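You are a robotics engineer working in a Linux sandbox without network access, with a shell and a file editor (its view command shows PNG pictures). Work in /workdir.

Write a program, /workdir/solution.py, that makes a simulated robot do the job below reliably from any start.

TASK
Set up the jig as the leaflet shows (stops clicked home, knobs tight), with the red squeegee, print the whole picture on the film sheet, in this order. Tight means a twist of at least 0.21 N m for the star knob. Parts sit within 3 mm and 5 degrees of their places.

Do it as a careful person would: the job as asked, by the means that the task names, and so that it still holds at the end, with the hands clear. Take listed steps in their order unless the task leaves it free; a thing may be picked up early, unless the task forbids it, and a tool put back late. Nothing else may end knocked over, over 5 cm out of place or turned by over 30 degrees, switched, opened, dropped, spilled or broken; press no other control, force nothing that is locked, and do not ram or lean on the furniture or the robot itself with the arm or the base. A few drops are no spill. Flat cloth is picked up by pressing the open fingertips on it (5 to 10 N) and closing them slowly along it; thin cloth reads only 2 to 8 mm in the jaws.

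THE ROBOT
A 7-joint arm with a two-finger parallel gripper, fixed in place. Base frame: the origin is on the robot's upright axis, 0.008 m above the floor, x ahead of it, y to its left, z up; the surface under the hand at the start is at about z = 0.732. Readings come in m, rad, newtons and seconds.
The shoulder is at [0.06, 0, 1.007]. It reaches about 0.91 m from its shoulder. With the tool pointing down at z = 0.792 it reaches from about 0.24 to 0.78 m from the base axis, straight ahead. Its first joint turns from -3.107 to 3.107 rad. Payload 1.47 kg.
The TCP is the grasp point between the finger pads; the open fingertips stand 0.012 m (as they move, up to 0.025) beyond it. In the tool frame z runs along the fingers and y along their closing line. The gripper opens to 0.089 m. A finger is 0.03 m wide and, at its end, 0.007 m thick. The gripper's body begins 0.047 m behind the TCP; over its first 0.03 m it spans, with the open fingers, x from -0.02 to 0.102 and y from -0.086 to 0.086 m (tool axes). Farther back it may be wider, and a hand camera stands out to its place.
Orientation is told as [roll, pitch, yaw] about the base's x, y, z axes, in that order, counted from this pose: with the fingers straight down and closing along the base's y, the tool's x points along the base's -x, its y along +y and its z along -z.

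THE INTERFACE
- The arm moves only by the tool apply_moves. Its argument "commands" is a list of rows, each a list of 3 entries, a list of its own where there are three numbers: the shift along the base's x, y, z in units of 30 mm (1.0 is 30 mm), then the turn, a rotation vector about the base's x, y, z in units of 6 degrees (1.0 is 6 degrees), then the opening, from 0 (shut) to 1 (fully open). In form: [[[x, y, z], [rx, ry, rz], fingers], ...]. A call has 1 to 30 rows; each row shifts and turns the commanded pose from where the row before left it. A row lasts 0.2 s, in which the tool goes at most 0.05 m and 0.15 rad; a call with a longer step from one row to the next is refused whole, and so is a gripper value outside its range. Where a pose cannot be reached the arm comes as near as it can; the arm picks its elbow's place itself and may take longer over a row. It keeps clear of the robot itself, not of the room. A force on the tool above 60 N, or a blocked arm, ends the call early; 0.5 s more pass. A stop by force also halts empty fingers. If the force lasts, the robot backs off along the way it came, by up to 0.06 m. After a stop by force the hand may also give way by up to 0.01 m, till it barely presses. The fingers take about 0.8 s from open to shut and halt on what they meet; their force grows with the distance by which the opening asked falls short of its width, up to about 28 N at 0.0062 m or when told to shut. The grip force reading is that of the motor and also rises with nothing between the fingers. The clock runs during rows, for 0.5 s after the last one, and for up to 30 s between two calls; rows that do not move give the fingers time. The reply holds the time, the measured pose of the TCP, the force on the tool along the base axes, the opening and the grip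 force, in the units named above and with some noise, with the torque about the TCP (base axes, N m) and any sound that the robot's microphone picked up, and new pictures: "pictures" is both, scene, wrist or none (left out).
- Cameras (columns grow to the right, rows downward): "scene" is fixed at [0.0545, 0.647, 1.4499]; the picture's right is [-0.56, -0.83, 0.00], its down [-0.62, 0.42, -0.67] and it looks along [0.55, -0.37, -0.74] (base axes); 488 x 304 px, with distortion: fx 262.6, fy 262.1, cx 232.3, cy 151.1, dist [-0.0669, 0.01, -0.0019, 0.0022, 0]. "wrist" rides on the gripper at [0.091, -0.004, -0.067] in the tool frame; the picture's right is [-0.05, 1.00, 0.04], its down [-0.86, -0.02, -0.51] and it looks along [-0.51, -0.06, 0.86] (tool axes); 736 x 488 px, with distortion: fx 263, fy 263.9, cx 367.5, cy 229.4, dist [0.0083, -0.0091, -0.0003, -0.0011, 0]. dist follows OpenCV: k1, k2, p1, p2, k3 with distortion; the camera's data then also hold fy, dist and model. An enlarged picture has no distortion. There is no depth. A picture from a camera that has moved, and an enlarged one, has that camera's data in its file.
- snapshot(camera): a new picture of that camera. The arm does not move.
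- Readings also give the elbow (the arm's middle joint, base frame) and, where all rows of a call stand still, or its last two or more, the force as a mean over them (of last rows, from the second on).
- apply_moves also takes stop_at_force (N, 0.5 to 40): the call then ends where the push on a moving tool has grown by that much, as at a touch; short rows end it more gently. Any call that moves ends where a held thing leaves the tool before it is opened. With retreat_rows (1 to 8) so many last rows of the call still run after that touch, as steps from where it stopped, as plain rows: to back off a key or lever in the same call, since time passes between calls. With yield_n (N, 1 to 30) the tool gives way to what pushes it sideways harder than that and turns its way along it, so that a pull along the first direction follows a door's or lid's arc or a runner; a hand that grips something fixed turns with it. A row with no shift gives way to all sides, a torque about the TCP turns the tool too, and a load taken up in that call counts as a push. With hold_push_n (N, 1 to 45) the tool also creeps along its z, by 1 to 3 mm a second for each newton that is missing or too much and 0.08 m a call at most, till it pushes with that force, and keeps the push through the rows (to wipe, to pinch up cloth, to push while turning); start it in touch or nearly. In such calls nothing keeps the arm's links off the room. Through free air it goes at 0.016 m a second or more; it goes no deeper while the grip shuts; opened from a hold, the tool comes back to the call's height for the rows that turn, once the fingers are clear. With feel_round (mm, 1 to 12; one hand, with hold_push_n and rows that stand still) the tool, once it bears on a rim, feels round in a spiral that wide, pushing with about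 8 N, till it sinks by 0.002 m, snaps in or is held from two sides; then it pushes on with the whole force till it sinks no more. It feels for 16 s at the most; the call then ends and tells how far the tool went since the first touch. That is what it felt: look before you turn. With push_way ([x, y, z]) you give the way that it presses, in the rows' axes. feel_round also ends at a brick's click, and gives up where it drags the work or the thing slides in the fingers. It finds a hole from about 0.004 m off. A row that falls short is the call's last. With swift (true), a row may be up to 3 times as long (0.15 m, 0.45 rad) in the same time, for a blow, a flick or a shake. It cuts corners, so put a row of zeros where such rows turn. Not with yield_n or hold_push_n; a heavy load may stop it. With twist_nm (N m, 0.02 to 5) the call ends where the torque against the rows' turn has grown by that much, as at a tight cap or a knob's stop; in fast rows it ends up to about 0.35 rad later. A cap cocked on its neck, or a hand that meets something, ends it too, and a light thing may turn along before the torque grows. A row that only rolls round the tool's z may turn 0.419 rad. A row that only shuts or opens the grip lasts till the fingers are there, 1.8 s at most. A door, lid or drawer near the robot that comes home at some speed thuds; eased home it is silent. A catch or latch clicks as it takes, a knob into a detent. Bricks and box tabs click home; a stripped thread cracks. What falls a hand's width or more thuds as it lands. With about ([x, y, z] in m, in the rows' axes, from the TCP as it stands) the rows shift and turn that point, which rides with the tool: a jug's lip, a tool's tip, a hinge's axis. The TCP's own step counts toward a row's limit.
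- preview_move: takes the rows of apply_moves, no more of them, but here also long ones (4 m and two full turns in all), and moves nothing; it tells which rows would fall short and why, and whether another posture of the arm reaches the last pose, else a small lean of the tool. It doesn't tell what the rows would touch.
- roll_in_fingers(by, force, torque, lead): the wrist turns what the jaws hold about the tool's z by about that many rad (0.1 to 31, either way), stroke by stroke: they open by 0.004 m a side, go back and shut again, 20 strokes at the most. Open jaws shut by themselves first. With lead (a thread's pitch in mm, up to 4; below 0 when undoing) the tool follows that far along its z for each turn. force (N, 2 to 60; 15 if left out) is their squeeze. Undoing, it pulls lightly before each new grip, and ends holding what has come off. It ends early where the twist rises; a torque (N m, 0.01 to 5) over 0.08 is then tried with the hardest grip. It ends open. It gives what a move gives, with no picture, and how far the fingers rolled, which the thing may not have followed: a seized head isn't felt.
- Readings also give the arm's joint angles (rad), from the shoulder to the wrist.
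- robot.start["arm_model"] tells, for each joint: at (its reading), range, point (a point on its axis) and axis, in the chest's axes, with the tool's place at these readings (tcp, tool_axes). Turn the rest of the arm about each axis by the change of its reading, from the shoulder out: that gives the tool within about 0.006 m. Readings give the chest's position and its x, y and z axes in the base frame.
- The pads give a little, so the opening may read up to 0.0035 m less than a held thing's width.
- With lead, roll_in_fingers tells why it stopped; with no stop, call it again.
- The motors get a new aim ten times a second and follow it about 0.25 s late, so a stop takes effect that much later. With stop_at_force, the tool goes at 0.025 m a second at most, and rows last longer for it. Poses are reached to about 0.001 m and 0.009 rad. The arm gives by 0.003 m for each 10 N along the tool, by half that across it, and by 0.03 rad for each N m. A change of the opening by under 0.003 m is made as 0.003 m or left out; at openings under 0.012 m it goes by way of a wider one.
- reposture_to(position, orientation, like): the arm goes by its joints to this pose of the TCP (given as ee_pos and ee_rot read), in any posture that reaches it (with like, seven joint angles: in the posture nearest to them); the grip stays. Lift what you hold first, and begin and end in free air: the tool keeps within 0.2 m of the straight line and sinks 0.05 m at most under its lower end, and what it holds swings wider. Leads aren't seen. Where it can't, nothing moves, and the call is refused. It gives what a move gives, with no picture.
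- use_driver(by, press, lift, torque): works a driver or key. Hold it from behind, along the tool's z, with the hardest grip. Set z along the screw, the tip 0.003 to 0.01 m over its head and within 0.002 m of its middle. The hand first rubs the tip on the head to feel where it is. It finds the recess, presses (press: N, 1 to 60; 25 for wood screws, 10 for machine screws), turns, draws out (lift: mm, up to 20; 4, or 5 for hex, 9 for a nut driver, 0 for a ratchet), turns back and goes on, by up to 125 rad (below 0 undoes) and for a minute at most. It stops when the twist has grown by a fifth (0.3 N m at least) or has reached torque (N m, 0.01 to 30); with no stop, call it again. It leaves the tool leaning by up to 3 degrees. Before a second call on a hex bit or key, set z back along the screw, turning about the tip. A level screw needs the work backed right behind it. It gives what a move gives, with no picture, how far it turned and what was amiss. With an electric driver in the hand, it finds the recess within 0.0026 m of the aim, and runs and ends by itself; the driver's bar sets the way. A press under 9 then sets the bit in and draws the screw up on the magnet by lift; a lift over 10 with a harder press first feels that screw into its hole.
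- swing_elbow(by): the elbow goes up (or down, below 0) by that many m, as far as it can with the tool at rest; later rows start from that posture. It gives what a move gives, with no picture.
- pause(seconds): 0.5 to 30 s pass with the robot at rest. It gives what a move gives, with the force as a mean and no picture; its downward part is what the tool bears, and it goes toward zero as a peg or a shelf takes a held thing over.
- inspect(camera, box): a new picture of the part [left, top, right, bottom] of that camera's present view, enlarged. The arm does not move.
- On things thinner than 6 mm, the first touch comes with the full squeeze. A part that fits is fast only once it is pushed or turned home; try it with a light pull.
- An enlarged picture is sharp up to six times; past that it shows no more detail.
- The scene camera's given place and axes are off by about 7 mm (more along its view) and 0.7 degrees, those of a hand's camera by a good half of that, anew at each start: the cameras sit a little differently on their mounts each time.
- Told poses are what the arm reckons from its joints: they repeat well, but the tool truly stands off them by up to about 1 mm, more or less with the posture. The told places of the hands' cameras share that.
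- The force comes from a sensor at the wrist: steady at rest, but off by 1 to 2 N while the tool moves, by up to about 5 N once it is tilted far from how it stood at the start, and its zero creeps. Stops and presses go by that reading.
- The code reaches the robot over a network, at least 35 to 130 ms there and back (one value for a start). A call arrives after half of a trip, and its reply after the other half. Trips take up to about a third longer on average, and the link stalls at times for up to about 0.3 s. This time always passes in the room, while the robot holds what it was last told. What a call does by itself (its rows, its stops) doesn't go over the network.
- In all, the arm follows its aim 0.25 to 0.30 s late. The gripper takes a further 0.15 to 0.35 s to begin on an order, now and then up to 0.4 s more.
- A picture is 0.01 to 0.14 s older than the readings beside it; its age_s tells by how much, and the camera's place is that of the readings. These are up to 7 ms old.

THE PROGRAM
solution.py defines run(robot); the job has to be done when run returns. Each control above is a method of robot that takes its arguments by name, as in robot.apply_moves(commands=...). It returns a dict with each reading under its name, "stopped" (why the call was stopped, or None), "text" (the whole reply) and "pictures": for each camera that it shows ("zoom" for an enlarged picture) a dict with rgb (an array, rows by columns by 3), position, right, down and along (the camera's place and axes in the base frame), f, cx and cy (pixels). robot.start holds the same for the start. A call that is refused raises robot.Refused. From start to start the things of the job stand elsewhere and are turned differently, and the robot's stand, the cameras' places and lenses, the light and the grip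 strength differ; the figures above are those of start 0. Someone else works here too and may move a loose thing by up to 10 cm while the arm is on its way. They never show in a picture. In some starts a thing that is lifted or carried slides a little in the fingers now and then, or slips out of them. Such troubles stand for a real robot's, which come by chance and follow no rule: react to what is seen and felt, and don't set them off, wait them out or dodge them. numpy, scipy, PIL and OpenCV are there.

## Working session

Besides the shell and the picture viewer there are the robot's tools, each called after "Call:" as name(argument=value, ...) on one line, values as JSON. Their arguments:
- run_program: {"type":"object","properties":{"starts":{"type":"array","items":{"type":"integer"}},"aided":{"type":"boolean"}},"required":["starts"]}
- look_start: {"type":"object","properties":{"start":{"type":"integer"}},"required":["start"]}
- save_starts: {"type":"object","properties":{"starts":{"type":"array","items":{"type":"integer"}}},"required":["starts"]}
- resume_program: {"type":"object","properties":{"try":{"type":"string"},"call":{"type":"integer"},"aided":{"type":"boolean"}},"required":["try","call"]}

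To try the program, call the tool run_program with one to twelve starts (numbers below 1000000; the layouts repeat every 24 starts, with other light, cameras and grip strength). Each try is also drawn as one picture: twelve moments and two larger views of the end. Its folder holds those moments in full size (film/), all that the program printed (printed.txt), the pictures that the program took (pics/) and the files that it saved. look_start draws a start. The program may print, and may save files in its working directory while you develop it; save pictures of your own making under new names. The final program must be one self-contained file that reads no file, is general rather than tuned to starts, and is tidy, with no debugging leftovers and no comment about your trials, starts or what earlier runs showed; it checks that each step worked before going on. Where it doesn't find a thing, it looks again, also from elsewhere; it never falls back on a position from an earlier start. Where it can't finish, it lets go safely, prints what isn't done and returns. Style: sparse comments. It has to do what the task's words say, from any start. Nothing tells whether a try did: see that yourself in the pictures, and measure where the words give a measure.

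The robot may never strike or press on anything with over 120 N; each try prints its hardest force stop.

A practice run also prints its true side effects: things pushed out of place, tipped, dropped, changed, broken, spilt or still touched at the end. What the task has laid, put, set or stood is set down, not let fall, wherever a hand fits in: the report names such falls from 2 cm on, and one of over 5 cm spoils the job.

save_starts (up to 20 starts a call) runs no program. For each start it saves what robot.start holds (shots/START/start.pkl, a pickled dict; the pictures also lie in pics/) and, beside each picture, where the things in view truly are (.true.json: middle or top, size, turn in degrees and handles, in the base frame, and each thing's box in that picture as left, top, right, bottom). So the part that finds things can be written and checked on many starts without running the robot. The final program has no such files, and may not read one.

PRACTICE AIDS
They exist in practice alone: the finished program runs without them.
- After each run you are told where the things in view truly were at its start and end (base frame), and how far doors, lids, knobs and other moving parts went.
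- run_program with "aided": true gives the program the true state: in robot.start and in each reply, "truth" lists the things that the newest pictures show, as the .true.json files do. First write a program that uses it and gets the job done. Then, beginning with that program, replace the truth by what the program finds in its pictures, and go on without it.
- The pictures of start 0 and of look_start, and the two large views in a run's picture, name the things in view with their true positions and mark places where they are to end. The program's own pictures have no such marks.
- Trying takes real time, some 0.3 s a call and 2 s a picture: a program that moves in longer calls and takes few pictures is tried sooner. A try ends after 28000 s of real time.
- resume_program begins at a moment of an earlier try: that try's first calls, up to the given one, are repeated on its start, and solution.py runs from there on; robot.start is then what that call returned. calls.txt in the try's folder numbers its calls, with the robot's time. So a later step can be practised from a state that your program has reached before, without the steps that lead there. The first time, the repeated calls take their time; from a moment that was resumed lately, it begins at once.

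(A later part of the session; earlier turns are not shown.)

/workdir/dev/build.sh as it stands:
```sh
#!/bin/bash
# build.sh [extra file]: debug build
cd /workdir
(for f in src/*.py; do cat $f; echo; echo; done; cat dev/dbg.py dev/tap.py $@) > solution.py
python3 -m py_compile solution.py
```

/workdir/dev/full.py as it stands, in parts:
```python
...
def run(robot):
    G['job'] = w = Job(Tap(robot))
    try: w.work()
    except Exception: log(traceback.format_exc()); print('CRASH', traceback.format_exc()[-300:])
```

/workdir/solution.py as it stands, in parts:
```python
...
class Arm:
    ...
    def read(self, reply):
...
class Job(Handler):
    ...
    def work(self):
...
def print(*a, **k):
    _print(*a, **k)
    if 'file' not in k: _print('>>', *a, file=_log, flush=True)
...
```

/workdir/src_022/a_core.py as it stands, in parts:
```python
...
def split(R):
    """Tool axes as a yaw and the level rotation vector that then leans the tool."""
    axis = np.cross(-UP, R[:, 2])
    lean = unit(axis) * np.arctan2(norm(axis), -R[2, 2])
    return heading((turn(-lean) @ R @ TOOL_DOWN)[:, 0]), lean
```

```bash
cd /workdir && cat src/m_job.py
```

```text
class Mover:
    """Moving over the table without touching anything."""

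    def __init__(self, robot):
        self.robot = robot
        self.arm = Arm(robot)
        self.kin = self.arm.kin
        self.eye = Eye(self.arm)
        self.hand = Hand(self.eye.bracket)
        self.jig = self.bench = None
        self.table = 0.75
        self.held = self.hold = self.origin = None

    def outline(self, width, held=None, hold=None):
        """The points of the hand, and of what it holds, in the tool frame."""
        points = self.hand.points(width)
        if held is None:
            return points
        extra = hold(held.points())
        return np.r_[points, np.c_[extra, np.zeros(len(extra))]]

    def room(self, tool, points, skip=(), floor=0.0):
        """The gap that these points of the hand leave to the things and to a floor that high above the table."""
        placed = tool(points[:, :3])
        above = np.min(placed[:, 2] - points[:, 3]) - self.table - floor
        if self.bench is None:
            return above - 0.12
        return above if above < 0 else self.bench.gap(placed, points[:, 3], (self.held, *skip))

    def reach(self, tool, margin=0.12):
        """The joint angles for the pose if the arm gets there with its forearm clear, else None."""
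        q = None if self.kin.overreach(tool, 0.008) else self.kin.solve(tool, margin)
        if q is None or self.bench is None:
            return q
        _, points, axes = self.kin.forward(q)
        wrist = self.kin.wrist(points, axes)
        forearm = np.linspace(wrist, wrist + axes[4] * ((points[3] - wrist) @ axes[4]), 12)
        skip = [self.held, *self.bench.all("column")]
        clear = wrist[2] > self.table + 0.08 and self.bench.gap(forearm, np.full(12, 0.075), skip) > 0
        return q if clear else None

    def way(self, goal, opening):
        """Straight up, across by the joints at the lowest height that is clear, and straight down."""
        arm, kin = self.arm, self.kin
        points = self.outline(arm.width, self.held, self.hold)
        posture = kin.solve(goal, 0.0)
        for top in min(arm.aim.p[2], goal.p[2]) + np.arange(0, 0.42, 0.015) if posture is not None else ():
            a, b = (kin.drawn_in(pose.raised(max(0.0, top - pose.p[2]))) for pose in (arm.aim, goal))
            first, last = kin.solve(a, 0.0, arm.joints), kin.solve(b, 0.08, posture)
            if last is None or self.room(b, self.hand.points(opening), floor=0.03) < 0.008:
                continue
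            first = arm.joints if first is None else first
            path = np.linspace(first, last, int(np.abs(last - first) @ vec(45, 40, 30, 30, 15, 15, 8)) + 2)
            if all(self.room(kin.forward(q)[0], points, floor=0.038) > 0.014 for q in path):
                return top, last
        raise Failed("no clear way")

    def climb(self, a, b):
        """Goes up or down from a to b, nearer to the shoulder where the arm is too short."""
        path = [self.arm.aim]
        for pose in self.arm.line(a, b, 0.025 if self.held else 0.035):
            path += self.arm.line(path[-1], self.kin.drawn_in(pose))
        return self.arm.follow(path[1:], 1)

    def travel(self, goal, opening=None):
        """Goes to the pose; the fingers take the opening before the hand comes down."""
        arm = self.arm
        top, joints = self.way(goal, arm.width if opening is None else opening)
        stopped = self.climb(arm.aim, arm.aim.raised(top - arm.aim.p[2])) if top > arm.aim.p[2] else None
        if not stopped or stopped == OUT_OF_REACH:
            stopped = arm.glide(joints)
        if not stopped and opening not in (None, arm.opening):
            arm.jaws(opening)
        stopped = stopped or self.climb(Pose([*goal.p[:2], arm.aim.p[2]], arm.aim.R), goal)
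        if stopped or norm(arm.pose.p - goal.p) > 0.015:
            raise Failed(f"the arm did not arrive ({stopped})")
        if arm.catch_up():
            arm.move(goal, rest=1)

    def nearest(self, tools, points, room, skip=()):
        """Of these poses, one that has room and is reached with little turning of the wrist; the earlier the better."""
        costs = []
        for k, tool in enumerate(tools):
            q = self.reach(tool) if self.room(tool, points, skip) > room else None
            if q is not None:
                costs.append((abs(q[6] - self.arm.joints[6]) + 6 * k / len(tools), k))
        if not costs:
            raise Failed("the hand has no room there")
        return tools[min(costs)[1]]

    def poke(self, point):
        """Brings the shut fingertips over the point. Returns the tool's pose that has them on it."""
        tools = []
        for lean, k in itertools.product((0, 0.15, -0.15, 0.3, -0.3), range(8)):
            R = tool_axes(self.jig.yaw + k * np.pi / 4, lean)
            tools.append(Pose(point + 0.008 * UP - R @ vec(-0.013 * np.sign(lean), 0, tip_reach(0)), R))
        tool = self.nearest(tools, self.hand.points(0.0), 0.003)
        self.travel(tool.raised(0.01), 0.0)
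        return tool.raised(-0.008)

    def press(self, tool, force, step=0.002):
        """Presses down toward the pose. Returns how far above it the tool was stopped."""
        self.arm.move(tool.raised(-0.006 - 0.0005 * force), step, stop_at_force=force)
        return self.arm.height_over(tool)


class Looker(Mover):
    """Finding the things."""

    def look(self):
        view = self.eye.look()
        return self.bench.balance(view) if self.bench else view

    def zoom(self, point, radius):
        return self.bench.balance(self.eye.zoom(point, radius))

    def hover(self, place):
        """Puts the camera there, looking down."""
        bearing = self.kin.bearing(place)
        for lean, roll in itertools.product((0.45, 0.2, 0.0, 0.7, -0.2), (0, 1.2, -1.2, 2.4, -2.4)):
            tool = self.eye.tool_for(place, tool_axes(bearing + np.pi + roll, lean))
            if self.room(tool, self.hand.points(OPEN), floor=0.04) > 0.015 and self.reach(tool, 0.2) is not None:
                return self.travel(tool, OPEN)
        raise Failed("no pose to look from")

    def look_down(self, place):
        self.hover(place)
        return self.look()

    def views_from(self, places):
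        for place in places:
            try:
                yield self.look_down(place)
            except Failed:
                continue

    def find_jig(self):
        z = 0.758
        hints = [spot_jig(view, z) for view in (View(self.robot.start["pictures"]["scene"]), self.eye.lens)]
        spots = [pose.p for _, pose in sorted(hints, key=lambda hint: -hint[0])]
        spots += [self.kin.shoulder + 0.45 * level(bearing) for bearing in (0.3, -0.4, 1.0, -1.1)]
        for view in self.views_from(vec(spot[0], spot[1], z + 0.36) for spot in spots):
            guess = spot_jig(view, z)[1]
            fits = [fit_jig([view], guess * flip, (8, 4, 2)) for flip in (Pose(), Pose([-0.016, 0, 0], rz(np.pi)))]
            jig, _, share = max(fits, key=lambda fit: fit[2])
            if share > 0.85:
                views = [view, *self.views_round(jig)]
                if self.calibrate(views, jig):
                    return views
        raise Failed("the jig is not to be seen")

    def views_round(self, jig):
        self.table = jig.p[2] - PLATE_HEIGHT
        yaw = self.kin.bearing(jig.p) + np.pi
        for roll, x, y, h, lean in ((-1.4, 0.02, 0.05, 0.16, 0), (-2.5, 0.06, -0.03, 0.16, 0), (-0.1, 0.03, 0, 0.18, -0.2),
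                                    (1.4, 0.02, -0.05, 0.16, 0), (2.5, 0.05, 0.03, 0.16, 0)):
            tool = Pose(jig([x, y, h]), tool_axes(yaw + roll, lean))
            if self.kin.solve(tool) is not None:
                self.travel(tool)
                yield self.look()

    def calibrate(self, views, jig, felt=False):
        """Pictures from all round fix both the jig's pose and the camera's true place. Returns whether they agree."""
        jig, calibration, share = fit_jig(views, jig, (14, 6, 3, 2), felt)
        log('jig', share, jig.p, jig.yaw, calibration.mount.p, turn_of(calibration.mount.R), calibration.offsets, jig_truth(jig))
        if share > 0.85:
            self.jig, self.eye.calibration, self.table = jig, calibration, jig.p[2] - PLATE_HEIGHT
            leaflets = self.bench.all("leaflet") if self.bench else []
            self.bench = Bench(jig, self.kin.shoulder)
            self.bench.things += leaflets
        return share > 0.85

    def find_leaflet(self):
        for roll, y in ((2.75, 0.03), (2.5, -0.03), (-2.6, 0)):
            place = self.jig([0.04, y, 0.28])
            tool = Pose(place, tool_axes(self.kin.bearing(place) + np.pi + roll, -0.5))
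            if not self.bench.all("leaflet") and self.reach(tool) is not None:
                self.travel(tool)
                self.bench.find_leaflet(self.look())
        if not self.bench.all("leaflet"):
            raise Failed("the leaflet is not to be seen")

    def survey(self):
        views = self.find_jig()
        self.find_leaflet()
        height = self.press(self.poke(self.jig([0.13, 0, 0])), 3)
        log('plate', height, self.arm.force)
        if abs(height) > 0.006 or not self.calibrate(views, self.jig.raised(height), True):
            raise Failed("the jig is not where it was seen")
        places = ((0.05, 0.37), (0.25, -0.12), (0.22, -0.40), (-0.06, -0.45), (-0.14, -0.18))
        views = [*self.views_from(self.jig([x, y, 0.31]) for x, y in places), self.bench.balance(views[0])]
        squeegee = self.bench.find_squeegee(views)
        if squeegee:
            views += self.views_from([squeegee.pose.p + 0.28 * UP])
            self.bench.find_squeegee(views[-1:])
        for view in views:
            self.bench.update(view)
        for kind, count in (("squeegee", 1), ("screen", 1), ("bar", 2)):
            if len(self.bench.all(kind)) < count:
                self.search(kind, count)

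    def search(self, kind, count=1):
        """Looks over the table bit by bit, beginning under the hand, till so many loose things of the kind are known."""
        height = 0.24 if kind in ROUND else 0.3
        here = vec(*self.arm.pose.p[:2], self.jig.p[2] + height)
        places = [self.jig([x, y, height]) for x in (-0.13, 0.06, 0.25) for y in np.arange(-0.58, 0.6, 0.185)]
        for view in self.views_from(sorted(places + [here], key=lambda p: norm(p - here))):
            if kind not in ROUND:
                self.locate(kind, view)
            self.bench.update(view)
            if len(self.bench.loose(kind)) >= count:
                return
        raise Failed(f"no {kind} is to be seen")

    def locate(self, kind, first):
        """Measures from several sides how a large thing lies, if the view shows one that is not yet known."""
        patch = self.bench.stray_patch(self.bench.stray_shot(first, kind))
        if not patch:
            return
        asides = [0] + [0.12 * level(self.kin.bearing(patch[0]) + k * np.pi / 2) for k in range(4)]
        views = self.views_from(patch[0] + 0.28 * UP + aside for aside in asides)
        shots = [self.bench.stray_shot(view, kind) for view in [*views, first]]
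        view, (middle, yaw) = shots[0].view, self.bench.stray_patch(shots[0]) or patch
        middles = [view.on_level(view.project(middle), self.table + height) for height in (0.01, 0.04, 0.07)]
        thing = max((fit for middle in middles for fit in fit_fallen(shots, middle, yaw)), key=lambda fit: fit.quality)
        log('located', kind, round(thing.quality, 2), len(shots), (self.jig.local(thing.pose.p) * 1000).round(), thing.pose.R[2].round(2), off_truth(self, thing))
        if thing.quality > 0.5:
            thing.fallen = True
            self.bench.things.append(thing)

    def fit(self, thing, farthest=0.005, **freedom):
        """A copy of the thing, fitted to a new picture; the share of it in view; and that picture."""
        view = self.zoom(thing.pose.p, 0.035) if thing.kind in ROUND else self.look()
        shot, fits = Shot(view, thing.kind, self.bench.unhidden(view, thing)), []
        reaches = [0.005, 0.002, 0.001]
        while reaches[0] <= farthest and not any(fit.quality > 0.85 for fit in fits):
            fits.append(Thing(thing.kind, thing.pose))
            fits[-1].quality = fit_outline([shot], fits[-1], reaches, **freedom)
            reaches.insert(0, 2 * reaches[0])
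        new = max(fits, key=lambda fit: fit.quality)
        if thing.kind != "screen":
            new.quality = min(new.quality, shot.cover(new)[1])
        log('fit', thing.kind, round(new.quality, 2), round(shot.cover(thing)[0], 2), ((new.pose.p - thing.pose.p) * 1000).round(1), round(norm(turn_of(new.pose.R @ thing.pose.R.T)), 2), off_truth(self, new))
        return new, shot.cover(thing)[0], view

    def refit(self, thing):
        new, _, view = self.fit(thing)
        if new.quality < (0.45 if thing.fallen else 0.6):
            thing.quality = 0.0
            raise Failed(f"the {thing.kind} is not where it was")
        thing.pose = new.pose
        return view

    def recheck(self, thing):
        """Sees that the thing has not been moved, as far as it shows from here. Returns its fit and the picture."""
        new, shown, view = self.fit(thing)
        aside = norm(np.cross(new.pose.p - thing.pose.p, unit(thing.pose.p - view.pose.p)))
        if shown > 0.4 and (new.quality < 0.45 or aside > (0.003 if thing.kind in ROUND else 0.005)):
            thing.quality = 0.0
            raise Failed(f"the {thing.kind} is not where it was")
        return new, view

    def vantage(self, thing, wanted=lambda way: True):
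        """A pose from which the camera has a free, slanting view of the thing."""
        tools = []
        for slope, k in itertools.product((0.85, 1.05, 0.65, 1.3), range(16)):
            way = np.cos(slope) * level(k * np.pi / 8) + np.sin(slope) * UP
            ray = thing.pose.p + np.arange(0.02, 0.2, 0.004)[:, None] * way
            if wanted(way) and self.bench.gap(ray, np.full(len(ray), 0.008), [thing]) > 0:
                tools.append(self.eye.tool_for(thing.pose.p + 0.22 * way, tool_axes(heading(-way), slope - 0.95)))
        return self.nearest(tools, self.hand.points(OPEN), 0.015)

    def find_hole(self, thing, view):
        """Tells a part's ends apart: the hole shows as a dark spot amid one of them."""
        seen = thing
        if thing.lying:
            try:
                tool = self.vantage(thing, lambda way: abs(way @ thing.pose.R[:, 2]) > 0.47)
            except Failed:
                return
            self.travel(tool, OPEN)
            seen, view = self.recheck(thing)
        end = np.sign(seen.pose.local(view.pose.p)[2])
        xs = np.arange(-28, 29) * 0.25 * MM
        face = view.plan(seen.pose * Pose([0, 0, ROUND[thing.kind][1] / 2 * end]), xs, xs)[0].mean(2)
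        face, r = cv2.GaussianBlur(face, (0, 0), 1.5), np.hypot(xs[:, None], xs)
        share = np.percentile(face[r < 0.0025], 15) / np.percentile(face[(r > 0.0045) & (r < 0.006)], 25)
        if (share < 0.86) == (end > 0):
            thing.pose = thing.pose * Pose(R=TOOL_DOWN)
        thing.way_known = True
        log('hole', share, way_truth(thing))

    def find(self, kind):
        """A loose thing of this kind, as it is seen now from above."""
        for _ in range(5):
            if not self.bench.loose(kind):
                self.search(kind)
            thing = min(self.bench.loose(kind), key=lambda t: t.failures + max(0, 0.8 - t.quality) + norm(t.pose.p - self.arm.pose.p))
            place = thing.pose.p + (0.21 if kind in ROUND else 0.28) * UP + 0.04 * bool(thing.failures) * level(2 * thing.failures)
            thing.quality = min(thing.quality, 0.8)
            self.bench.update(self.look_down(place))
            if thing in self.bench.things:
                try:
                    view = self.refit(thing)
                    if not thing.way_known and (kind == "stop" or kind == "knob" and not thing.lying):
                        self.find_hole(thing, view)
                    if kind == "screen" and not thing.way_known:
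                        raise Failed("the ink's end is not to be told")
                    return thing
                except Failed:
                    thing.failures += 1
                    if thing.failures > 1:
                        self.bench.forget(thing)
        raise Failed(f"no {kind} is clearly seen")
```

```bash
cd /workdir && cat src/n_handle.py src/p_job.py
```

```text
class Handler(Looker):
    """Taking things and putting them down."""

    def strain(self, tool, points, skip, least):
        """What it costs to have the hand there, as tight places and stretched joints do."""
        room = self.room(tool, points, skip)
        q = self.reach(tool) if room > least else None
        if q is None:
            return np.inf
        return 200 * max(0.0, 0.006 - room) + 0.05 * abs(q[6]) + max(0.0, 0.7 - q[3]) + 2 * max(0.0, 0.35 - abs(q[5]), q[3] - 2.8)

    def effort(self, thing, grip, skip=()):
        """What it costs to take the thing with this grip; sets how wide the fingers open for it."""
        least = np.inf
        for slack, extra in ((0.014, 0), (0.007, 0.4)):
            if extra < least:
                cost = extra + self.strain(grip.tool(thing.pose), self.hand.points(grip.width + slack), [thing, *skip], 0.002)
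                if cost < least:
                    least, grip.opening = cost, grip.width + slack
        return grip.cost + least

    def best_grip(self, thing, grips, most=1.5):
        best = None
        for grip in sorted(grips, key=lambda g: g.cost):
            effort = self.effort(thing, grip) if grip.cost < most else np.inf
            if effort < most:
                most, best = effort, grip
        return best

    def choose(self, thing, grips, places, most=3.0):
        """The best grip and place that go together, or None. places(grip) gives poses for the thing."""
        best = None
        for grip in sorted(grips, key=lambda g: g.cost):
            effort = self.effort(thing, grip) if grip.cost < most else np.inf
            for place in places(grip) if effort < most else ():
                cost = effort + self.strain(grip.tool(place), self.hand.points(grip.width + 0.009), [thing], 0.0015)
                cost += 0.03 * norm(turn_of(place.R @ thing.pose.R.T))
                if cost < most:
                    most, best = cost, (grip, place)
        return best

    def tight_grip(self, thing):
        """The rough grip that leaves the hand most room."""
        def badness(x):
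            grip = rough_grip(thing, *x)
            tool = grip.tool(thing.pose)
            room = self.room(tool, self.hand.points(grip.width + 0.007), [thing])
            return grip.cost + 300 * max(0.0, 0.005 - room) + 1000 * max(0.0, 0.0025 - room) + 300 * self.kin.overreach(tool, 0.012)

        bounds = [(-np.pi, np.pi), (-0.8, 0.9)] + [(-1, 1)] * 3
        for seed in range(0 if thing.kind in ("screen", "squeegee") else 3):
            grip = rough_grip(thing, *differential_evolution(badness, bounds, maxiter=30, popsize=10, polish=False,
                                                             seed=seed + 4 * thing.failures).x)
            if self.effort(thing, grip) < np.inf:
                return grip
        return None

    def turned(self, grip, pose, count=12):
        """The pose turned about the upright in steps that square the hand with the jig."""
        first = self.jig.yaw - tool_yaw(grip.tool(pose).R)
        return [Pose(pose.p, rz(first + k * 2 * np.pi / count) @ pose.R) for k in range(count)]

    def free_spots(self, thing):
        """Bare places of the table within easy reach, the best first."""
        spots = []
        for x, y in itertools.product(np.arange(-0.12, 0.32, 0.025), np.arange(-0.6, 0.55, 0.025)):
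            spot = self.bench.top([x, y, 0])
            if 0.3 < self.kin.radius(spot) < 0.68:
                gap = self.bench.gap(spot[None], np.zeros(1), [thing], 0.08)
                if gap > 0.035:
                    spots.append((0.1 * norm(spot - thing.pose.p) + 0.1 * abs(self.kin.radius(spot) - 0.5) - gap, spot))
        return [spot for _, spot in sorted(spots, key=lambda s: s[0])]

    def take(self, thing, grip):
        arm, tool = self.arm, grip.tool(thing.pose)
        thing.failures += 1
        self.travel(tool.shifted(0.038 * (UP if thing.kind in ROUND or grip.rough else thing.pose.R[:, 2])), grip.opening)
        if thing.failures % 2:
            self.recheck(thing)
        if arm.move(tool, 0.005, rest=1, stop_at_force=6) and arm.height_over(tool) > 0.003:
            raise Failed(f"the fingers met something beside the {thing.kind}")
        arm.jaws(0.0)
        if not (0.012 if grip.rough else grip.width - 0.0045) < arm.width < grip.width + 0.003:
            arm.jaws(max(grip.opening, arm.width + 0.006))
            raise Failed(f"the fingers missed the {thing.kind}")
        self.held, self.hold = thing, slide(grip.hold, arm.pose.inv() * tool)
        self.origin = thing.pose
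        thing.failures = 0

    def check_grip(self):
        if self.arm.width < 0.008:
            raise Failed(f"the {self.held.kind} slipped out")

    def has_slid(self):
        """Sees how a large thing sits between the pads. Small ones show too little, and are felt into place."""
        thing, tool = self.held, self.arm.pose
        self.check_grip()
        if thing.kind in ROUND:
            return False
        thing.pose = tool * self.hold
        new = self.fit(thing, 0.04, spread=(0.002, 0.0003, 0.002, 0.003, 0.05, 0.003),
                       move=lambda _, x: tool * Pose(x[:3], turn(x[3:6])) * self.hold)[0]
        hold = slide(self.hold, tool.inv() * new.pose * self.hold.inv())
        shift = np.linalg.norm(hold(thing.corners) - self.hold(thing.corners), axis=1).max()
        log('slid', shift, off_truth(self, thing))
        if new.quality < 0.6 or shift < 0.004:
            return False
        thing.pose, self.hold = tool * hold, hold
        return True

    def carry(self, place, height, look=True):
        """Brings the held thing that high above the place. Returns the tool's pose that has it at the place."""
        for _ in range(3):
            self.travel((place * self.hold.inv()).raised(height))
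            if not (look and self.has_slid()):
                return place * self.hold.inv()
        raise Failed(f"the {self.held.kind} keeps sliding in the fingers")

    def release(self, place):
        thing = self.held
        self.arm.jaws(self.arm.width + 0.009)
        thing.pose, thing.fallen, self.held = place, False, None
        self.arm.rise(0.045)
        return thing

    def set_down(self, place, look=True):
        self.press(self.carry(place, 0.06 if self.held.kind in ("screen", "squeegee") else 0.03, look), 4, 0.003)
        self.check_grip()
        self.release(place)

    def rearrangements(self, thing):
        """Grips that get a thing nearer to standing right, or at least away, each with the axes that it will rest in."""
        axes = thing.pose.R
        if thing.upside_down:
            grip = self.best_grip(thing, plain_grips(thing, [-0.55]))
            if grip:
                yield grip, turn(np.pi / 2 * grip.tool(thing.pose).R[:, 1]) @ axes
        elif thing.lying and thing.kind != "stop":
            grip = self.best_grip(thing, raising_grips(thing))
            if grip:
                yield grip, grip.axes
        grip = self.best_grip(thing, plain_grips(thing)) or self.tight_grip(thing)
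        if grip:
            yield grip, axes if thing.kind in ROUND else grip.axes

    def make_room(self, thing, neighbours=True):
        """Moves the thing to a bare place where a working grip can be taken; else moves what hems it in."""
        def good(pose):
            there = Thing(thing.kind, pose)
            if self.bench.gap(pose(points), np.zeros(len(points)), [thing]) < 0.015 or not self.bench.bears(pose(points)):
                return False
            return there.upside_down or any(self.effort(there, g, [thing]) < 0.4 for g in working_grips(there) if g.cost < 0.1)

        points, grip = thing.points(), None
        for grip, axes in self.rearrangements(thing):
            rise = Thing(thing.kind, Pose(R=axes)).rest_height
            for spot in self.free_spots(thing)[:40]:
                places = list(filter(good, (Pose(spot + rise * UP, rz(k * np.pi / 6) @ axes) for k in range(12))))
                plan = self.choose(thing, [grip], lambda _: places, np.inf)
                if plan:
                    self.take(thing, grip)
                    return self.set_down(plan[1], look=not grip.rough)
        near = [(t.distance(thing.pose(points)).min(), k, t) for k, t in enumerate(self.bench.all("bar", *ROUND))
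                if not t.fixed and t is not thing]
        if neighbours and not grip and near and min(near)[0] < 0.05:
            return self.make_room(min(near)[2], False)
        thing.failures += 1
        raise Failed(f"no way to take the {thing.kind}")

    def fetch(self, kind, places):
        """Takes up a thing of this kind so that it can go to one of places(thing, grip). Returns that place."""
        for _ in range(4):
            thing = self.find(kind)
            ready = thing.way_known if kind == "stop" else not thing.lying
            on_film = thing.lying and within(*self.jig.local(thing.pose.p)[:2], FILM, 0.02)
            grips = working_grips(thing) if ready and not on_film else []
            plan = self.choose(thing, grips, lambda grip: places(thing, grip))
            if plan:
                self.take(thing, plan[0])
                return plan[1]
            self.make_room(thing)
        raise Failed(f"no way to take the {kind}")

    def let_go(self):
        """Puts back what is still held, or looks where it fell, and lifts the hand clear."""
        arm, thing = self.arm, self.held
        arm.jaws(arm.opening)
        if thing and arm.width < 0.008:
            self.bench.forget(thing)
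            self.held = None
            arm.jaws(0.016)
        arm.rise(0.06 if arm.pose.p[2] < self.table + 0.11 else 0.0)
        if self.held:
            self.set_down(self.origin)
        elif thing:
            self.search(thing.kind, len(self.bench.loose(thing.kind)) + 1)
TWIST = 0.3
PRINT_FORCE = 13.0


class Job(Handler):
    def __init__(self, robot):
        super().__init__(robot)
        self.begun = []
        self.rack = self.bare = None
        self.strokes = 0

    def is_caught(self):
        """Feels whether a pin holds the part from both sides."""
        arm, middle, felt = self.arm, self.arm.aim, []
        for side in (1, -1):
            arm.move(middle.shifted(side * 0.0027 * middle.R[:, 1]), 0.003, rest=2)
            felt.append(np.array([arm.pose.p, -arm.force]) @ middle.R[:, 1])
        arm.move(middle)
        play, force = felt[0] - felt[1]
        log('caught', round(play * 1000, 1), round(force, 1))
        return force > 2 + 1000 * play

    def slip_on(self, tool, slack, depth):
        """Lowers the held part onto a pin that goes so deep into it, feeling for the hole if it lands on the tip."""
        arm = self.arm
        self.press(tool, 4, 0.004)
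        for force, radius in ((6, 4), (12, 7)):
            found = arm.height_over(tool) < slack
            self.check_grip()
            found = found or arm.push(force, feel_round=radius)
            self.check_grip()
            log('slip_on', arm.height_over(tool))
            if found and (arm.height_over(tool) < 0.01 if depth > 0.02 else self.is_caught()):
                return
        raise Failed(f"the {self.held.kind} did not go on")

    def sits(self, kind, home):
        """Sees whether such a part is at its place; if so, it counts as part of the jig from now on."""
        near = [t for t in self.bench.all(kind) if norm((t.pose.p - home.p)[:2]) < 0.012]
        self.hover(home.p + (0.22 if kind in ROUND else 0.26) * UP)
        view = self.zoom(home.p, 0.035) if kind in ROUND else self.look()
        shot, thing = Shot(view, kind), Thing(kind, home)
        if kind == "spacer":
            ring = view.project(home(rings((5.5, 13.5), (7.5, 13.5))))
            thing.quality = np.mean((view.sample(shot.image, ring) > 0.5) | (view.sample(view.rgb, ring)[:, 0] > 1.2 * view.table[0]))
        elif kind in ROUND:
            thing = fit_round(shot, view.project(home.p), home.p[2] - thing.rest_height, True)
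        else:
            thing.quality = fit_outline([shot], thing, (0.005, 0.002, 0.001), least=0.5)
        off = norm(thing.pose.p - home.p) if kind in ROUND else np.abs(thing.pose(thing.corners) - home(thing.corners)).max()
        log('sits', kind, round(thing.quality, 2), off, off_truth(self, thing))
        if thing.quality < 0.6 or off > (0.0025 if kind == "screen" else 0.0035):
            for other in near:
                other.fixed, other.quality = False, 0.0
            return None
        thing.pose, thing.fixed = Pose(home.p, thing.pose.R), True
        self.bench.forget(*near)
        self.bench.things.append(thing)
        return thing

    def mount(self, kind, home, put):
        """Puts a part in its place, unless an earlier try has left one there."""
        there = home in self.begun and self.sits(kind, home)
        self.begun.append(home)
        if not there:
            put(kind, home)
            there = self.sits(kind, home)
        if not there:
            raise Failed(f"the {kind} is not at its place")
        return there

    def put_round(self, kind, home):
        def places(thing, grip):
            pose = Pose(home.p, grip.axes)
            lowest = grip.tool(pose)(self.hand.points(grip.width)[:, :3])[:, 2].min()
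            return self.turned(grip, pose.raised(max(0.0, self.jig.p[2] + 0.002 - lowest)))

        depth = {"stop": PIN_HEIGHT, "spacer": STUD_HEIGHT, "knob": 0.007}[kind]
        place = self.fetch(kind, places)
        self.arm.heard.clear()
        self.slip_on(self.carry(place, depth + 0.016), 0.0025, depth)
        self.release(Pose(home.p, place.R))

    def put_screen(self, kind, home):
        arm, clear = self.arm, self.jig.R @ vec(-0.0025, -0.0025, 0)
        tool = self.carry(self.fetch(kind, lambda thing, grip: [home.shifted(clear)]), 0.063)
        height = self.press(tool, 7, 0.004)
        log('screen down', height)
        self.check_grip()
        if not -0.005 < height < 0.012:
            raise Failed("the screen does not lie flat")
        arm.move(arm.aim.shifted(-clear + 0.0005 * UP), 0.001, stop_at_force=6)
        self.release(home)

    def put_bar(self, kind, home):
        place = self.fetch(kind, lambda thing, grip: [home, home * Pose(R=rz(np.pi))])
        self.slip_on(self.carry(place, 0.039), 0.004, 0.023)
        self.release(place)

    def fit_stop(self, home):
        def clicked():
            return any("snap" in sound for sound in self.arm.heard)

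        stop = self.mount("stop", home, self.put_round)
        tool = self.poke(home.p + stop.rest_height * UP)
        for force, step in ((15, 0.002), (30, 0.002), (40, 0.002), (40, 0.004)):
            height = self.press(tool, force, step)
            log('stop pressed', height, self.arm.heard)
            if clicked() or abs(height) > 0.006:
                break
        self.arm.rise(0.02)
        if abs(height) > 0.003 or not clicked():
            stop.fixed = abs(height) < 0.003
            raise Failed("the stop did not click home")

    def fit_knob(self, home):
        arm, knob = self.arm, self.mount("knob", home, self.put_round)
        tools = [pinch(home.p, knob.pose.yaw + k * np.pi / 3, 0, 0.03, 0.007) for k in range(6)]
        tool = self.nearest(tools, self.hand.points(0.045), 0.002, [knob])
        self.travel(tool.raised(0.03), 0.045)
        if arm.move(tool, 0.005, rest=1, stop_at_force=6):
            raise Failed("the fingers met something beside the knob")
        for _ in range(4):
            stopped = arm.screw(31, torque=TWIST)
            if stopped:
                break
        arm.rise(0.03)
        seated = home.raised(-0.0065)
        height = self.press(self.poke(home.p + knob.rest_height * UP).raised(-0.0065), 3)
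        arm.rise(0.02)
        log('knob top', height)
        knob.pose = seated.raised(height)
        if "torque asked" not in (stopped or "") or abs(height) > 0.003:
            raise Failed("the knob is not tight")

    def square_screen(self, home):
        """Pushes the screen up to its stops from within, if it has left them."""
        arm = self.arm
        for _ in range(3):
            if self.sits("screen", home):
                return
            tool = self.poke(home.p + 0.002 * UP)
            if arm.move(tool, 0.005, stop_at_force=4):
                break
            for way in (0.09 * home.R[:, 1], 0.12 * home.R[:, 0]):
                arm.move(tool.shifted(way), 0.005, stop_at_force=10)
                arm.move(tool, 0.02)
        raise Failed("the screen is not at its stops")

    def stroke(self, place):
        """Draws the lip from the ink over the mesh. Returns whether it went all the way, pressing as it should."""
        arm, tool = self.arm, self.carry(place, 0.04)
        free = arm.force[2]
        if not -0.008 < self.press(tool, 5, 0.004) < 0.012:
            raise Failed("the lip did not reach the mesh")
        arm.follow([arm.aim] * 8, hold_push_n=PRINT_FORCE)
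        push = PRINT_FORCE + float(np.clip(PRINT_FORCE - (arm.force[2] - free), -1, 4))
        stopped = arm.move(arm.aim.shifted(-0.19 * self.jig.R[:, 0]), 0.0066, hold_push_n=push)
        pressed = arm.force[2] - free
        log('stroke', push, pressed, stopped)
        self.check_grip()
        arm.rise(0.045)
        return not stopped and pressed > 10.5

    def bare_share(self):
        """How much of the stencil's middle shows teal; ink drawn over it lessens that."""
        view, xs = self.look_down(self.jig([0, 0, 0.26])), np.arange(-0.05, 0.05, 0.001)
        plan, valid = view.plan(self.jig.raised(STRIP_HEIGHT), xs, xs, shade(view, "screen"))
        log('bare', plan[valid].mean())
        return plan[valid].mean()

    def print_picture(self):
        start = self.jig([0.108, 0, 0.0545])
        if self.bare is None:
            self.rack, self.bare = self.find("squeegee").pose, self.bare_share()
        place = self.fetch("squeegee", lambda thing, grip: [Pose(start, rz(self.jig.yaw + a)) for a in (0, np.pi)])
        for _ in range(4):
            if self.strokes < 2:
                self.strokes += self.stroke(place)
        self.slip_on(self.carry(self.rack, 0.06), 0.004, 0.04)
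        self.release(self.rack)
        if self.strokes < 2 or self.bare_share() > 0.85 * self.bare:
            self.strokes = 0
            raise Failed("the ink was not drawn over the whole stencil")

    def steps(self):
        def at(point, height):
            return self.jig * Pose(point + height * UP)

        yield "look over the table", self.survey, lambda: ()
        for k, pin in enumerate(PINS):
            yield f"stop {k + 1}", self.fit_stop, lambda: (at(pin, 0.0105),)
        yield "screen", self.mount, lambda: ("screen", at(0, 0.0155), self.put_screen)
        for k, stud in enumerate(STUDS):
            yield f"spacer {k + 1}", self.mount, lambda: ("spacer", at(stud, 0.0135), self.put_round)
        for k, stud in enumerate(STUDS[::2]):
            yield f"bar {k + 1}", self.mount, lambda: ("bar", at(stud * (0, 1, 0), 0.0325), self.put_bar)
        yield "screen at its stops", self.square_screen, lambda: (at(0, 0.0155),)
        for k, stud in enumerate(STUDS):
            yield f"knob {k + 1}", self.fit_knob, lambda: (at(stud, 0.056),)
        yield "print", self.print_picture, lambda: ()

    def attempt(self, step, args, tries=10):
        """Returns None once the step has worked, else why its last try failed."""
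        for _ in range(tries):
            try:
                step(*args)
                return None
            except (Failed, self.robot.Refused) as error:
                why = str(error)
                log('FAILED', step.__name__, why)
                snap(self)
            if step != self.let_go:
                self.attempt(self.let_go, (), 3)
        return why

    def withdraw(self):
        self.let_go() if self.held else self.arm.jaws(self.arm.opening)
        self.climb(self.arm.aim, self.arm.aim.raised(max(0.0, self.table + 0.22 - self.arm.aim.p[2])))

    def work(self):
        steps = self.steps()
        for k, (name, step, args) in enumerate(steps):
            if k < G.get('from', 0): continue
            log('STEP', k, name); k and save_state(self, f's{k}')
            why = self.attempt(step, args())
            if why:
                self.attempt(self.withdraw, (), 2)
                print(f"Not done ({why}):", ", ".join([name] + [later for later, _, _ in steps]))
                return
        print("The jig is set up and the picture is printed.")
```

```bash
cd /workdir && cat dev/dbg.py dev/tap.py dev/full.py dev/inj.py dev/lib.py dev/f.sh dev/e.sh dev/mk.py; grep -n "log(\|snap(\|save_state\|G\.\|_truth" src/*.py | wc -l
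```

```text
import pickle, time
def true_jig(truth):
    f = [t for t in truth if t['name'] == 'film sheet'][0]
    c = np.array(f['own_corners']); e = c[2] + c[3] - c[0] - c[1]
    return Pose(c.mean(0), rz(heading(e))) * Pose([0.008, 0, 0])
def calib(d):
    return Calibration(np.r_[d['mount'][0], turn_of(d['mount'][1]), d.get('offsets', np.zeros(7))])


import sys, traceback
np.set_printoptions(suppress=True, precision=4, linewidth=200)
_log = open('log.txt', 'w')
G = {'n': 0, 'truth': None, 'job': None}
def log(*a):
    print(*a, file=_log, flush=True)
_print = print
def print(*a, **k):
    _print(*a, **k)
    if 'file' not in k: _print('>>', *a, file=_log, flush=True)
class Tap:
    def __init__(s, r):
        s.r = r; s.start = r.start; s.Refused = r.Refused; G['truth'] = r.start.get('truth')
    def __getattr__(s, name):
        def call(**kw):
            G['n'] += 1
            who = '/'.join(f.name for f in traceback.extract_stack()[:-1] if f.filename == __file__ and f.name not in ('run', '_run', 'follow', '<lambda>', 'work', 'attempt', 'fetch', 'move', 'look', 'zoom', 'fit'))
            try: d = inject(s.r, name, kw) or getattr(s.r, name)(**kw)
            except s.Refused as e:
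                log(G['n'], who, name, 'REFUSED', e, np.round(kw.get('like', 0), 2)); G['n'] -= 1; raise
            if 'truth' in d: G['truth'] = d['truth']
            job = G['job']
            if 'ee_pos' in d:
                J = getattr(job, 'jig', None) or Pose()
                known = ('time_s', 'ee_', 'force:', 'ft_', 'grip_', 'grasp_', 'joint', 'elbow', 'chest')
                extra = [l for l in d['text'].splitlines() if not l.startswith(known)]
                o = {k: (len(v) if k == 'commands' else np.round(v, 3).tolist()) for k, v in kw.items() if name != 'reposture_to'}
                log(G['n'], f"{d['time_s']:.0f}s", who, '' if name == 'apply_moves' else name, ' '.join(f'{k[:7]}={v}' for k, v in o.items()), 'p', (J.local(d['ee_pos']) * 1000).round(1), 'r', d['ee_rot'],
                    'F', (np.array(d['force']) @ J.R).round(1), 'T', (np.array(d['ft_torque']) @ J.R).round(2), f"w{d['grip_width']*1000:.1f} g{d['grasp_force']}", 'q', np.round(d['joint angles'], 1), *extra)
            for cam, pic in (d.get('pictures') or {}).items():
                a = job.arm; m = job.eye.calibration.mount; J = getattr(job, 'jig', None) or Pose()
                nm = f"i{G['n']:04d}"
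                pickle.dump(dict(pic, rgb=cv2.imencode('.jpg', pic['rgb'], [cv2.IMWRITE_JPEG_QUALITY, 98, cv2.IMWRITE_JPEG_SAMPLING_FACTOR, cv2.IMWRITE_JPEG_SAMPLING_FACTOR_444])[1], p=a.pose.p, R=a.pose.R, width=a.width, q=a.joints, mount=(m.p, m.R), offsets=job.eye.calibration.offsets, axes=a.kin.forward(a.joints)[1:], jig=(J.p, J.R), truth=d.get('truth'), who=who, cam=kw.get('camera'), kind=cam), open(nm + '.pkl', 'wb'))
                log(G['n'], who, 'PIC', nm)
            return d
        return call
def save_state(w, name):
    d = dict(jig=(w.jig.p, w.jig.R), mount=(w.eye.calibration.mount.p, w.eye.calibration.mount.R), offsets=w.eye.calibration.offsets, colours=w.bench.colours, aim=(w.arm.aim.p, w.arm.aim.R), opening=w.arm.opening, n=G['n'],
             things=[(t.kind, t.pose.p, t.pose.R, t.quality, np.abs(t.corners).max() / np.abs(np.concatenate(PIECES[t.kind])).max(), t.fixed, t.way_known) for t in w.bench.things],
             start={k: v for k, v in w.robot.start.items()}, held=w.held and (w.bench.things.index(w.held), w.hold.p, w.hold.R, w.origin.p, w.origin.R, 0))
    d['start'] = dict(d['start'], pictures={k: dict(v, rgb=v['rgb'].shape) for k, v in d['start']['pictures'].items()}); pickle.dump(d, open(name + '.state', 'wb')); log('STATE', name, 'after call', G['n'])
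def load_state(robot, blob, cls=None):
    d = pickle.loads(blob); r = Tap(robot); now = r.start; r.start = d['start']
    for v in r.start['pictures'].values():
        if isinstance(v['rgb'], tuple): v['rgb'] = np.zeros(v['rgb'], np.uint8)
    w = G['job'] = (cls or Work)(r); w.arm.read(now if 'ee_pos' in now else r.pause(seconds=0.5)); w.arm.aim = Pose(*d['aim']); w.arm.opening = d['opening']; G['n'] += d['n']
    w.jig = Pose(*d['jig']); w.table = w.jig.p[2] - PLATE_HEIGHT; w.eye.calibration = calib(d); w.bench = Bench(w.jig, w.kin.shoulder); w.bench.colours = d['colours']; w.bench.things = []
    for k, p, R, q, size, f, wk in d['things']:
        t = Thing(k, Pose(p, R), q, size); t.fixed, t.way_known = f, wk; w.bench.things.append(t)
    if d.get('held'): i, p, R, op, oR, w.span = d['held']; w.held, w.hold, w.origin = w.bench.things[i], Pose(p, R), Pose(op, oR)
    return w
def truth_of(t):
    c = [x for x in G['truth'] or [] if x['name'].endswith(t.kind)]
    return min(c, key=lambda x: norm(x['centre'] - t.pose.p)) if c else None
def scene_zoom(w, p, half=41):
    S = View(w.robot.start['pictures']['scene']); c = np.clip(S.project(p), [half + 1, half * .63 + 1], S.size - [half + 1, half * .63 + 1])
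    w.robot.inspect(camera='scene', box=[int(c[0] - half), int(c[1] - half * .63), int(c[0] + half), int(c[1] + half * .63)])
def off_truth(w, t):
    x = truth_of(t)
    if not x: return ''
    d = np.array(x['centre']) - t.pose.p
    return f"TRUE-off {'tool' if w.held else 'jig'} {((d @ (w.arm.pose.R if w.held else w.jig.R)) * 1000).round(1)} tilt {x['tilt']}"
def way_truth(t):
    x = truth_of(t)
    return x and f"TRUE-way {level(np.radians(x['yaw'])) @ t.pose.R[:, 2]:.2f}"
def snap(w):
    w.robot.snapshot(camera='wrist'); scene_zoom(w, w.arm.pose.p, 60)
def jig_truth(jig):
    return any(t['name'] == 'film sheet' for t in G['truth'] or []) and f"TRUE-off {(jig.local(true_jig(G['truth']).p) * 1000).round(1)}"
def inject(r, name, kw):
    w = G['job']; D = G.get('drop')
    if not D or name != 'reposture_to' or not w.held or D.get(w.held.kind, 0) <= 0: return None
    rng = G.setdefault('rng', np.random.default_rng(int(abs(w.jig.p.sum()) * 1e7) + G.get('seed', 0)))
    if rng.random() > D.get('p', 1): return None
    D[w.held.kind] -= 1; a = w.arm
    P = [w.kin.forward(q)[0] for q in np.linspace(a.joints, kw['like'], 200)]; path = [a.aim]
    for p in P:
        if norm(p.p - path[-1].p) > 0.042 or norm(turn_of(p.R @ path[-1].R.T)) > 0.11: path.append(p)
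    path += [P[-1]]; k = int(rng.uniform(*D.get('span', (0, 0.9))) * (len(path) - 1)); path += [P[-1]] * 6
    rows = [a.row(p, q) for p, q in zip(path, path[1:])][:k + 5]
    for row in rows[k:]: row[2] = min(1.0, (a.width + 0.008) / OPEN)
    for i in range(0, len(rows), 30): r.apply_moves(commands=rows[i:i + 30]); G['n'] += 1
    d = r.apply_moves(commands=[[[0, 0, 0], [0, 0, 0], 0.0]]); log('INJECTED', w.held.kind, k, len(path) - 7)
    return dict(d, stopped='the held thing left the tool (injected)')
Work = Job
def run(robot):
    G['job'] = w = Job(Tap(robot))
    try: w.work()
    except Exception: log(traceback.format_exc()); print('CRASH', traceback.format_exc()[-300:])
Work = Job
def run(robot):
    G['job'] = w = Job(Tap(robot)); G['drop'] = dict(p=0.6, stop=3, screen=1, spacer=3, bar=2, knob=3)
    try: w.work()
    except Exception: log(traceback.format_exc()); print('CRASH', traceback.format_exc()[-300:])
import glob,sys,os,json
for _f in sorted(glob.glob('/workdir/src/*.py'))+['/workdir/dev/dbg.py']:
    exec(compile(open(_f).read(),_f,'exec'))
np.set_printoptions(suppress=True,precision=4,linewidth=180,legacy='1.25')
KIN=Kinematics(pickle.load(open('/workdir/shots/0/start.pkl','rb')))
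def load(f,mount=None):
    d=pickle.load(open(f,'rb'))
    if d['rgb'].ndim<3: d['rgb']=cv2.imdecode(d['rgb'],1)
    if d.get('cam')=='scene':
        v=View(d); v.d=d; return v
    class A: pose=Pose(d['p'],d['R']); width=d.get('width',OPEN); joints=np.array(d['q']); kin=KIN
    v=View(d,A,mount or calib(d)); v.d=d; v.J=Pose(*d['jig']) if 'jig' in d else None; v.name=f; return v
def show(ims,nc=1,out='/workdir/v/a.png'):
    ims=[np.clip(i if i.ndim==3 else np.dstack([i]*3),0,255).astype(np.uint8)[:,:,::-1] for i in ims]
    h=max(i.shape[0] for i in ims); w=max(i.shape[1] for i in ims)
    ims=[np.pad(i,((0,h-i.shape[0]),(0,w-i.shape[1]),(0,0))) for i in ims]
    while len(ims)%nc: ims.append(ims[0]*0)
    cv2.imwrite(out,np.vstack([np.hstack(ims[i:i+nc]) for i in range(0,len(ims),nc)]))
def dots(im,px,c=(0,255,0),r=1):
    for p in np.reshape(px,(-1,2)): cv2.circle(im,tuple(int(v) for v in np.round(np.clip(p,-9999,9999)*16)),int(r*16),c,-1,cv2.LINE_AA,4)
    return im
def views(run): return [load(f) for f in sorted(glob.glob(f'/workdir/runs/{run}/i*.pkl'))]
def grid(v,F,hx,hy,cell,g=0.01,gain=1.4):
    xs=np.arange(-round(hx/cell),round(hx/cell)+1)*cell; ys=np.arange(-round(hy/cell),round(hy/cell)+1)*cell
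    im=v.plan(F,xs,ys)[0]*gain
    for i,x in enumerate(xs):
        if abs(wrap(x,g))<cell/2: im[i,::(6 if abs(x)>1e-6 else 2)]=(0,255,0)
    for i,x in enumerate(ys):
        if abs(wrap(x,g))<cell/2: im[::(6 if abs(x)>1e-6 else 2),i]=(0,255,0)
    return im
def tr(v,name): return [t for t in v.d['truth'] if name in t['name']]
def tpose(t): return Pose(t['centre'],rz(np.radians(t['yaw'])))
def offline(path,cls):
    cwd=os.getcwd(); os.chdir('/tmp'); exec(open('/workdir/dev/tap.py').read(),globals()); os.chdir(cwd)
    globals()['log']=_print; globals()['print']=_print
    blob=open(path,'rb').read()
    class R: start=pickle.loads(blob)['start']; Refused=ValueError
    return load_state(R,blob,cls)
#!/bin/bash
# f.sh runno: failures in brief
for d in /workdir/runs/$1_start${2:-*}; do echo "== ${d##*/}"; awk '/^[0-9]+ /{n=$1} /^STEP/{s=$3 $4} /^(FAILED|INJECTED|located|Trace|CRASH)/{ $1=($1=="FAILED"?"":$1); if ($0!~/\(injected\)/) print n, s ":" $0}' $d/log.txt | sed -E 's/ (mount|fit_stop|fit_knob|print_picture) / /; s/the arm did not arrive .*left the tool.*/SLIP/; s/TRUE-off jig//; s/INJECTED.*/INJ/' | cut -c1-110 | awk '{k=$0; sub(/^[0-9]+ /,"",k); if (k==p) {c++} else { if (c) printf " (+%d)", c; printf "%s%s", (NR>1?" | ":""), $0; c=0}; p=k} END{if (c) printf " (+%d)", c; print ""}'; done
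#!/bin/bash
# e.sh run [from-step] [to-step]: events only
awk -v a="${2:-0}" -v b="${3:-99}" '/^STEP/{s=$2} s>=a && s<=b' /workdir/runs/$1/log.txt | awk '/^[0-9]+ .* PIC /{p=$1; next} /^[0-9]+ [0-9]+s /{if ($0 ~ /heard|left the|out of reach|blocked|above 60|slipp|REFUSED/) {i=match($0,/heard|stopped|out of reach/); print $1,$2,$3,substr($0,i,150)}; next} /^STATE/{next} /^(fit|FAILED|STEP)/{print p, $0; next} {print}' | sed -E 's/  +/ /g; s/\[ /[/g; s/([0-9]\.[0-9]{4})[0-9]+/\1/g; s/np.float(64|32)//g; s/TRUE-off/T/' | cut -c1-${4:-170}
import sys,base64
# mk.py run state body.py -> dev/_x.py
b=open(f'/workdir/runs/{sys.argv[1]}/{sys.argv[2]}.state','rb').read()
open('/workdir/dev/_x.py','w').write(f'import base64\nWork=Job\nBLOB=base64.b64decode("{base64.b64encode(b).decode()}")\n'+open(sys.argv[3]).read()+'''
def run(robot):
    try: _run(robot)
    except Exception: log(traceback.format_exc()); print('CRASH', traceback.format_exc()[-400:])
''')
import os; os.system('/workdir/dev/build.sh dev/_x.py'); os.system(f'grep "STATE {sys.argv[2]} " /workdir/runs/{sys.argv[1]}/log.txt')
26
```

```bash
cd /workdir && cat > dev/final.py <<'EOF'
import glob,re,ast,sys
out=[]
for f in sorted(glob.glob('/workdir/src/*.py')):
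    lines=[l for l in open(f).read().rstrip('\n').split('\n') if not re.match(r"\s*(log\(|snap\(self\)|if k < G\.get)",l)]
    out.append('\n'.join(lines))
src='\n\n\n'.join(out)+'\n\n\ndef run(robot):\n    Job(robot).work()\n'
tree=ast.parse(src)
import builtins
defined=set(dir(builtins))
for n in ast.walk(tree):
    if isinstance(n,(ast.FunctionDef,ast.ClassDef)): defined.add(n.name)
    elif isinstance(n,ast.Name) and isinstance(n.ctx,ast.Store): defined.add(n.id)
    elif isinstance(n,ast.arg): defined.add(n.arg)
    elif isinstance(n,ast.alias): defined.add((n.asname or n.name).split('.')[0])
    elif isinstance(n,ast.ExceptHandler) and n.name: defined.add(n.name)
used={n.id for n in ast.walk(tree) if isinstance(n,ast.Name) and isinstance(n.ctx,ast.Load)}|{n.attr for n in ast.walk(tree) if isinstance(n,ast.Attribute) and isinstance(n.ctx,ast.Load)}
print('undefined',{n.id for n in ast.walk(tree) if isinstance(n,ast.Name)}-defined)
print('unused',sorted(defined-set(dir(builtins))-used-{'run','_','__init__','__call__','__mul__'}))
print('lines',src.count('\n'),'longest',max(map(len,src.split('\n'))))
open(sys.argv[1] if len(sys.argv)>1 else '/workdir/solution.py','w').write(src)
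EOF
python3 dev/final.py /tmp/clean.py; dev/build.sh dev/full.py
```

```text
undefined set()
unused []
lines 1925 longest 138
```

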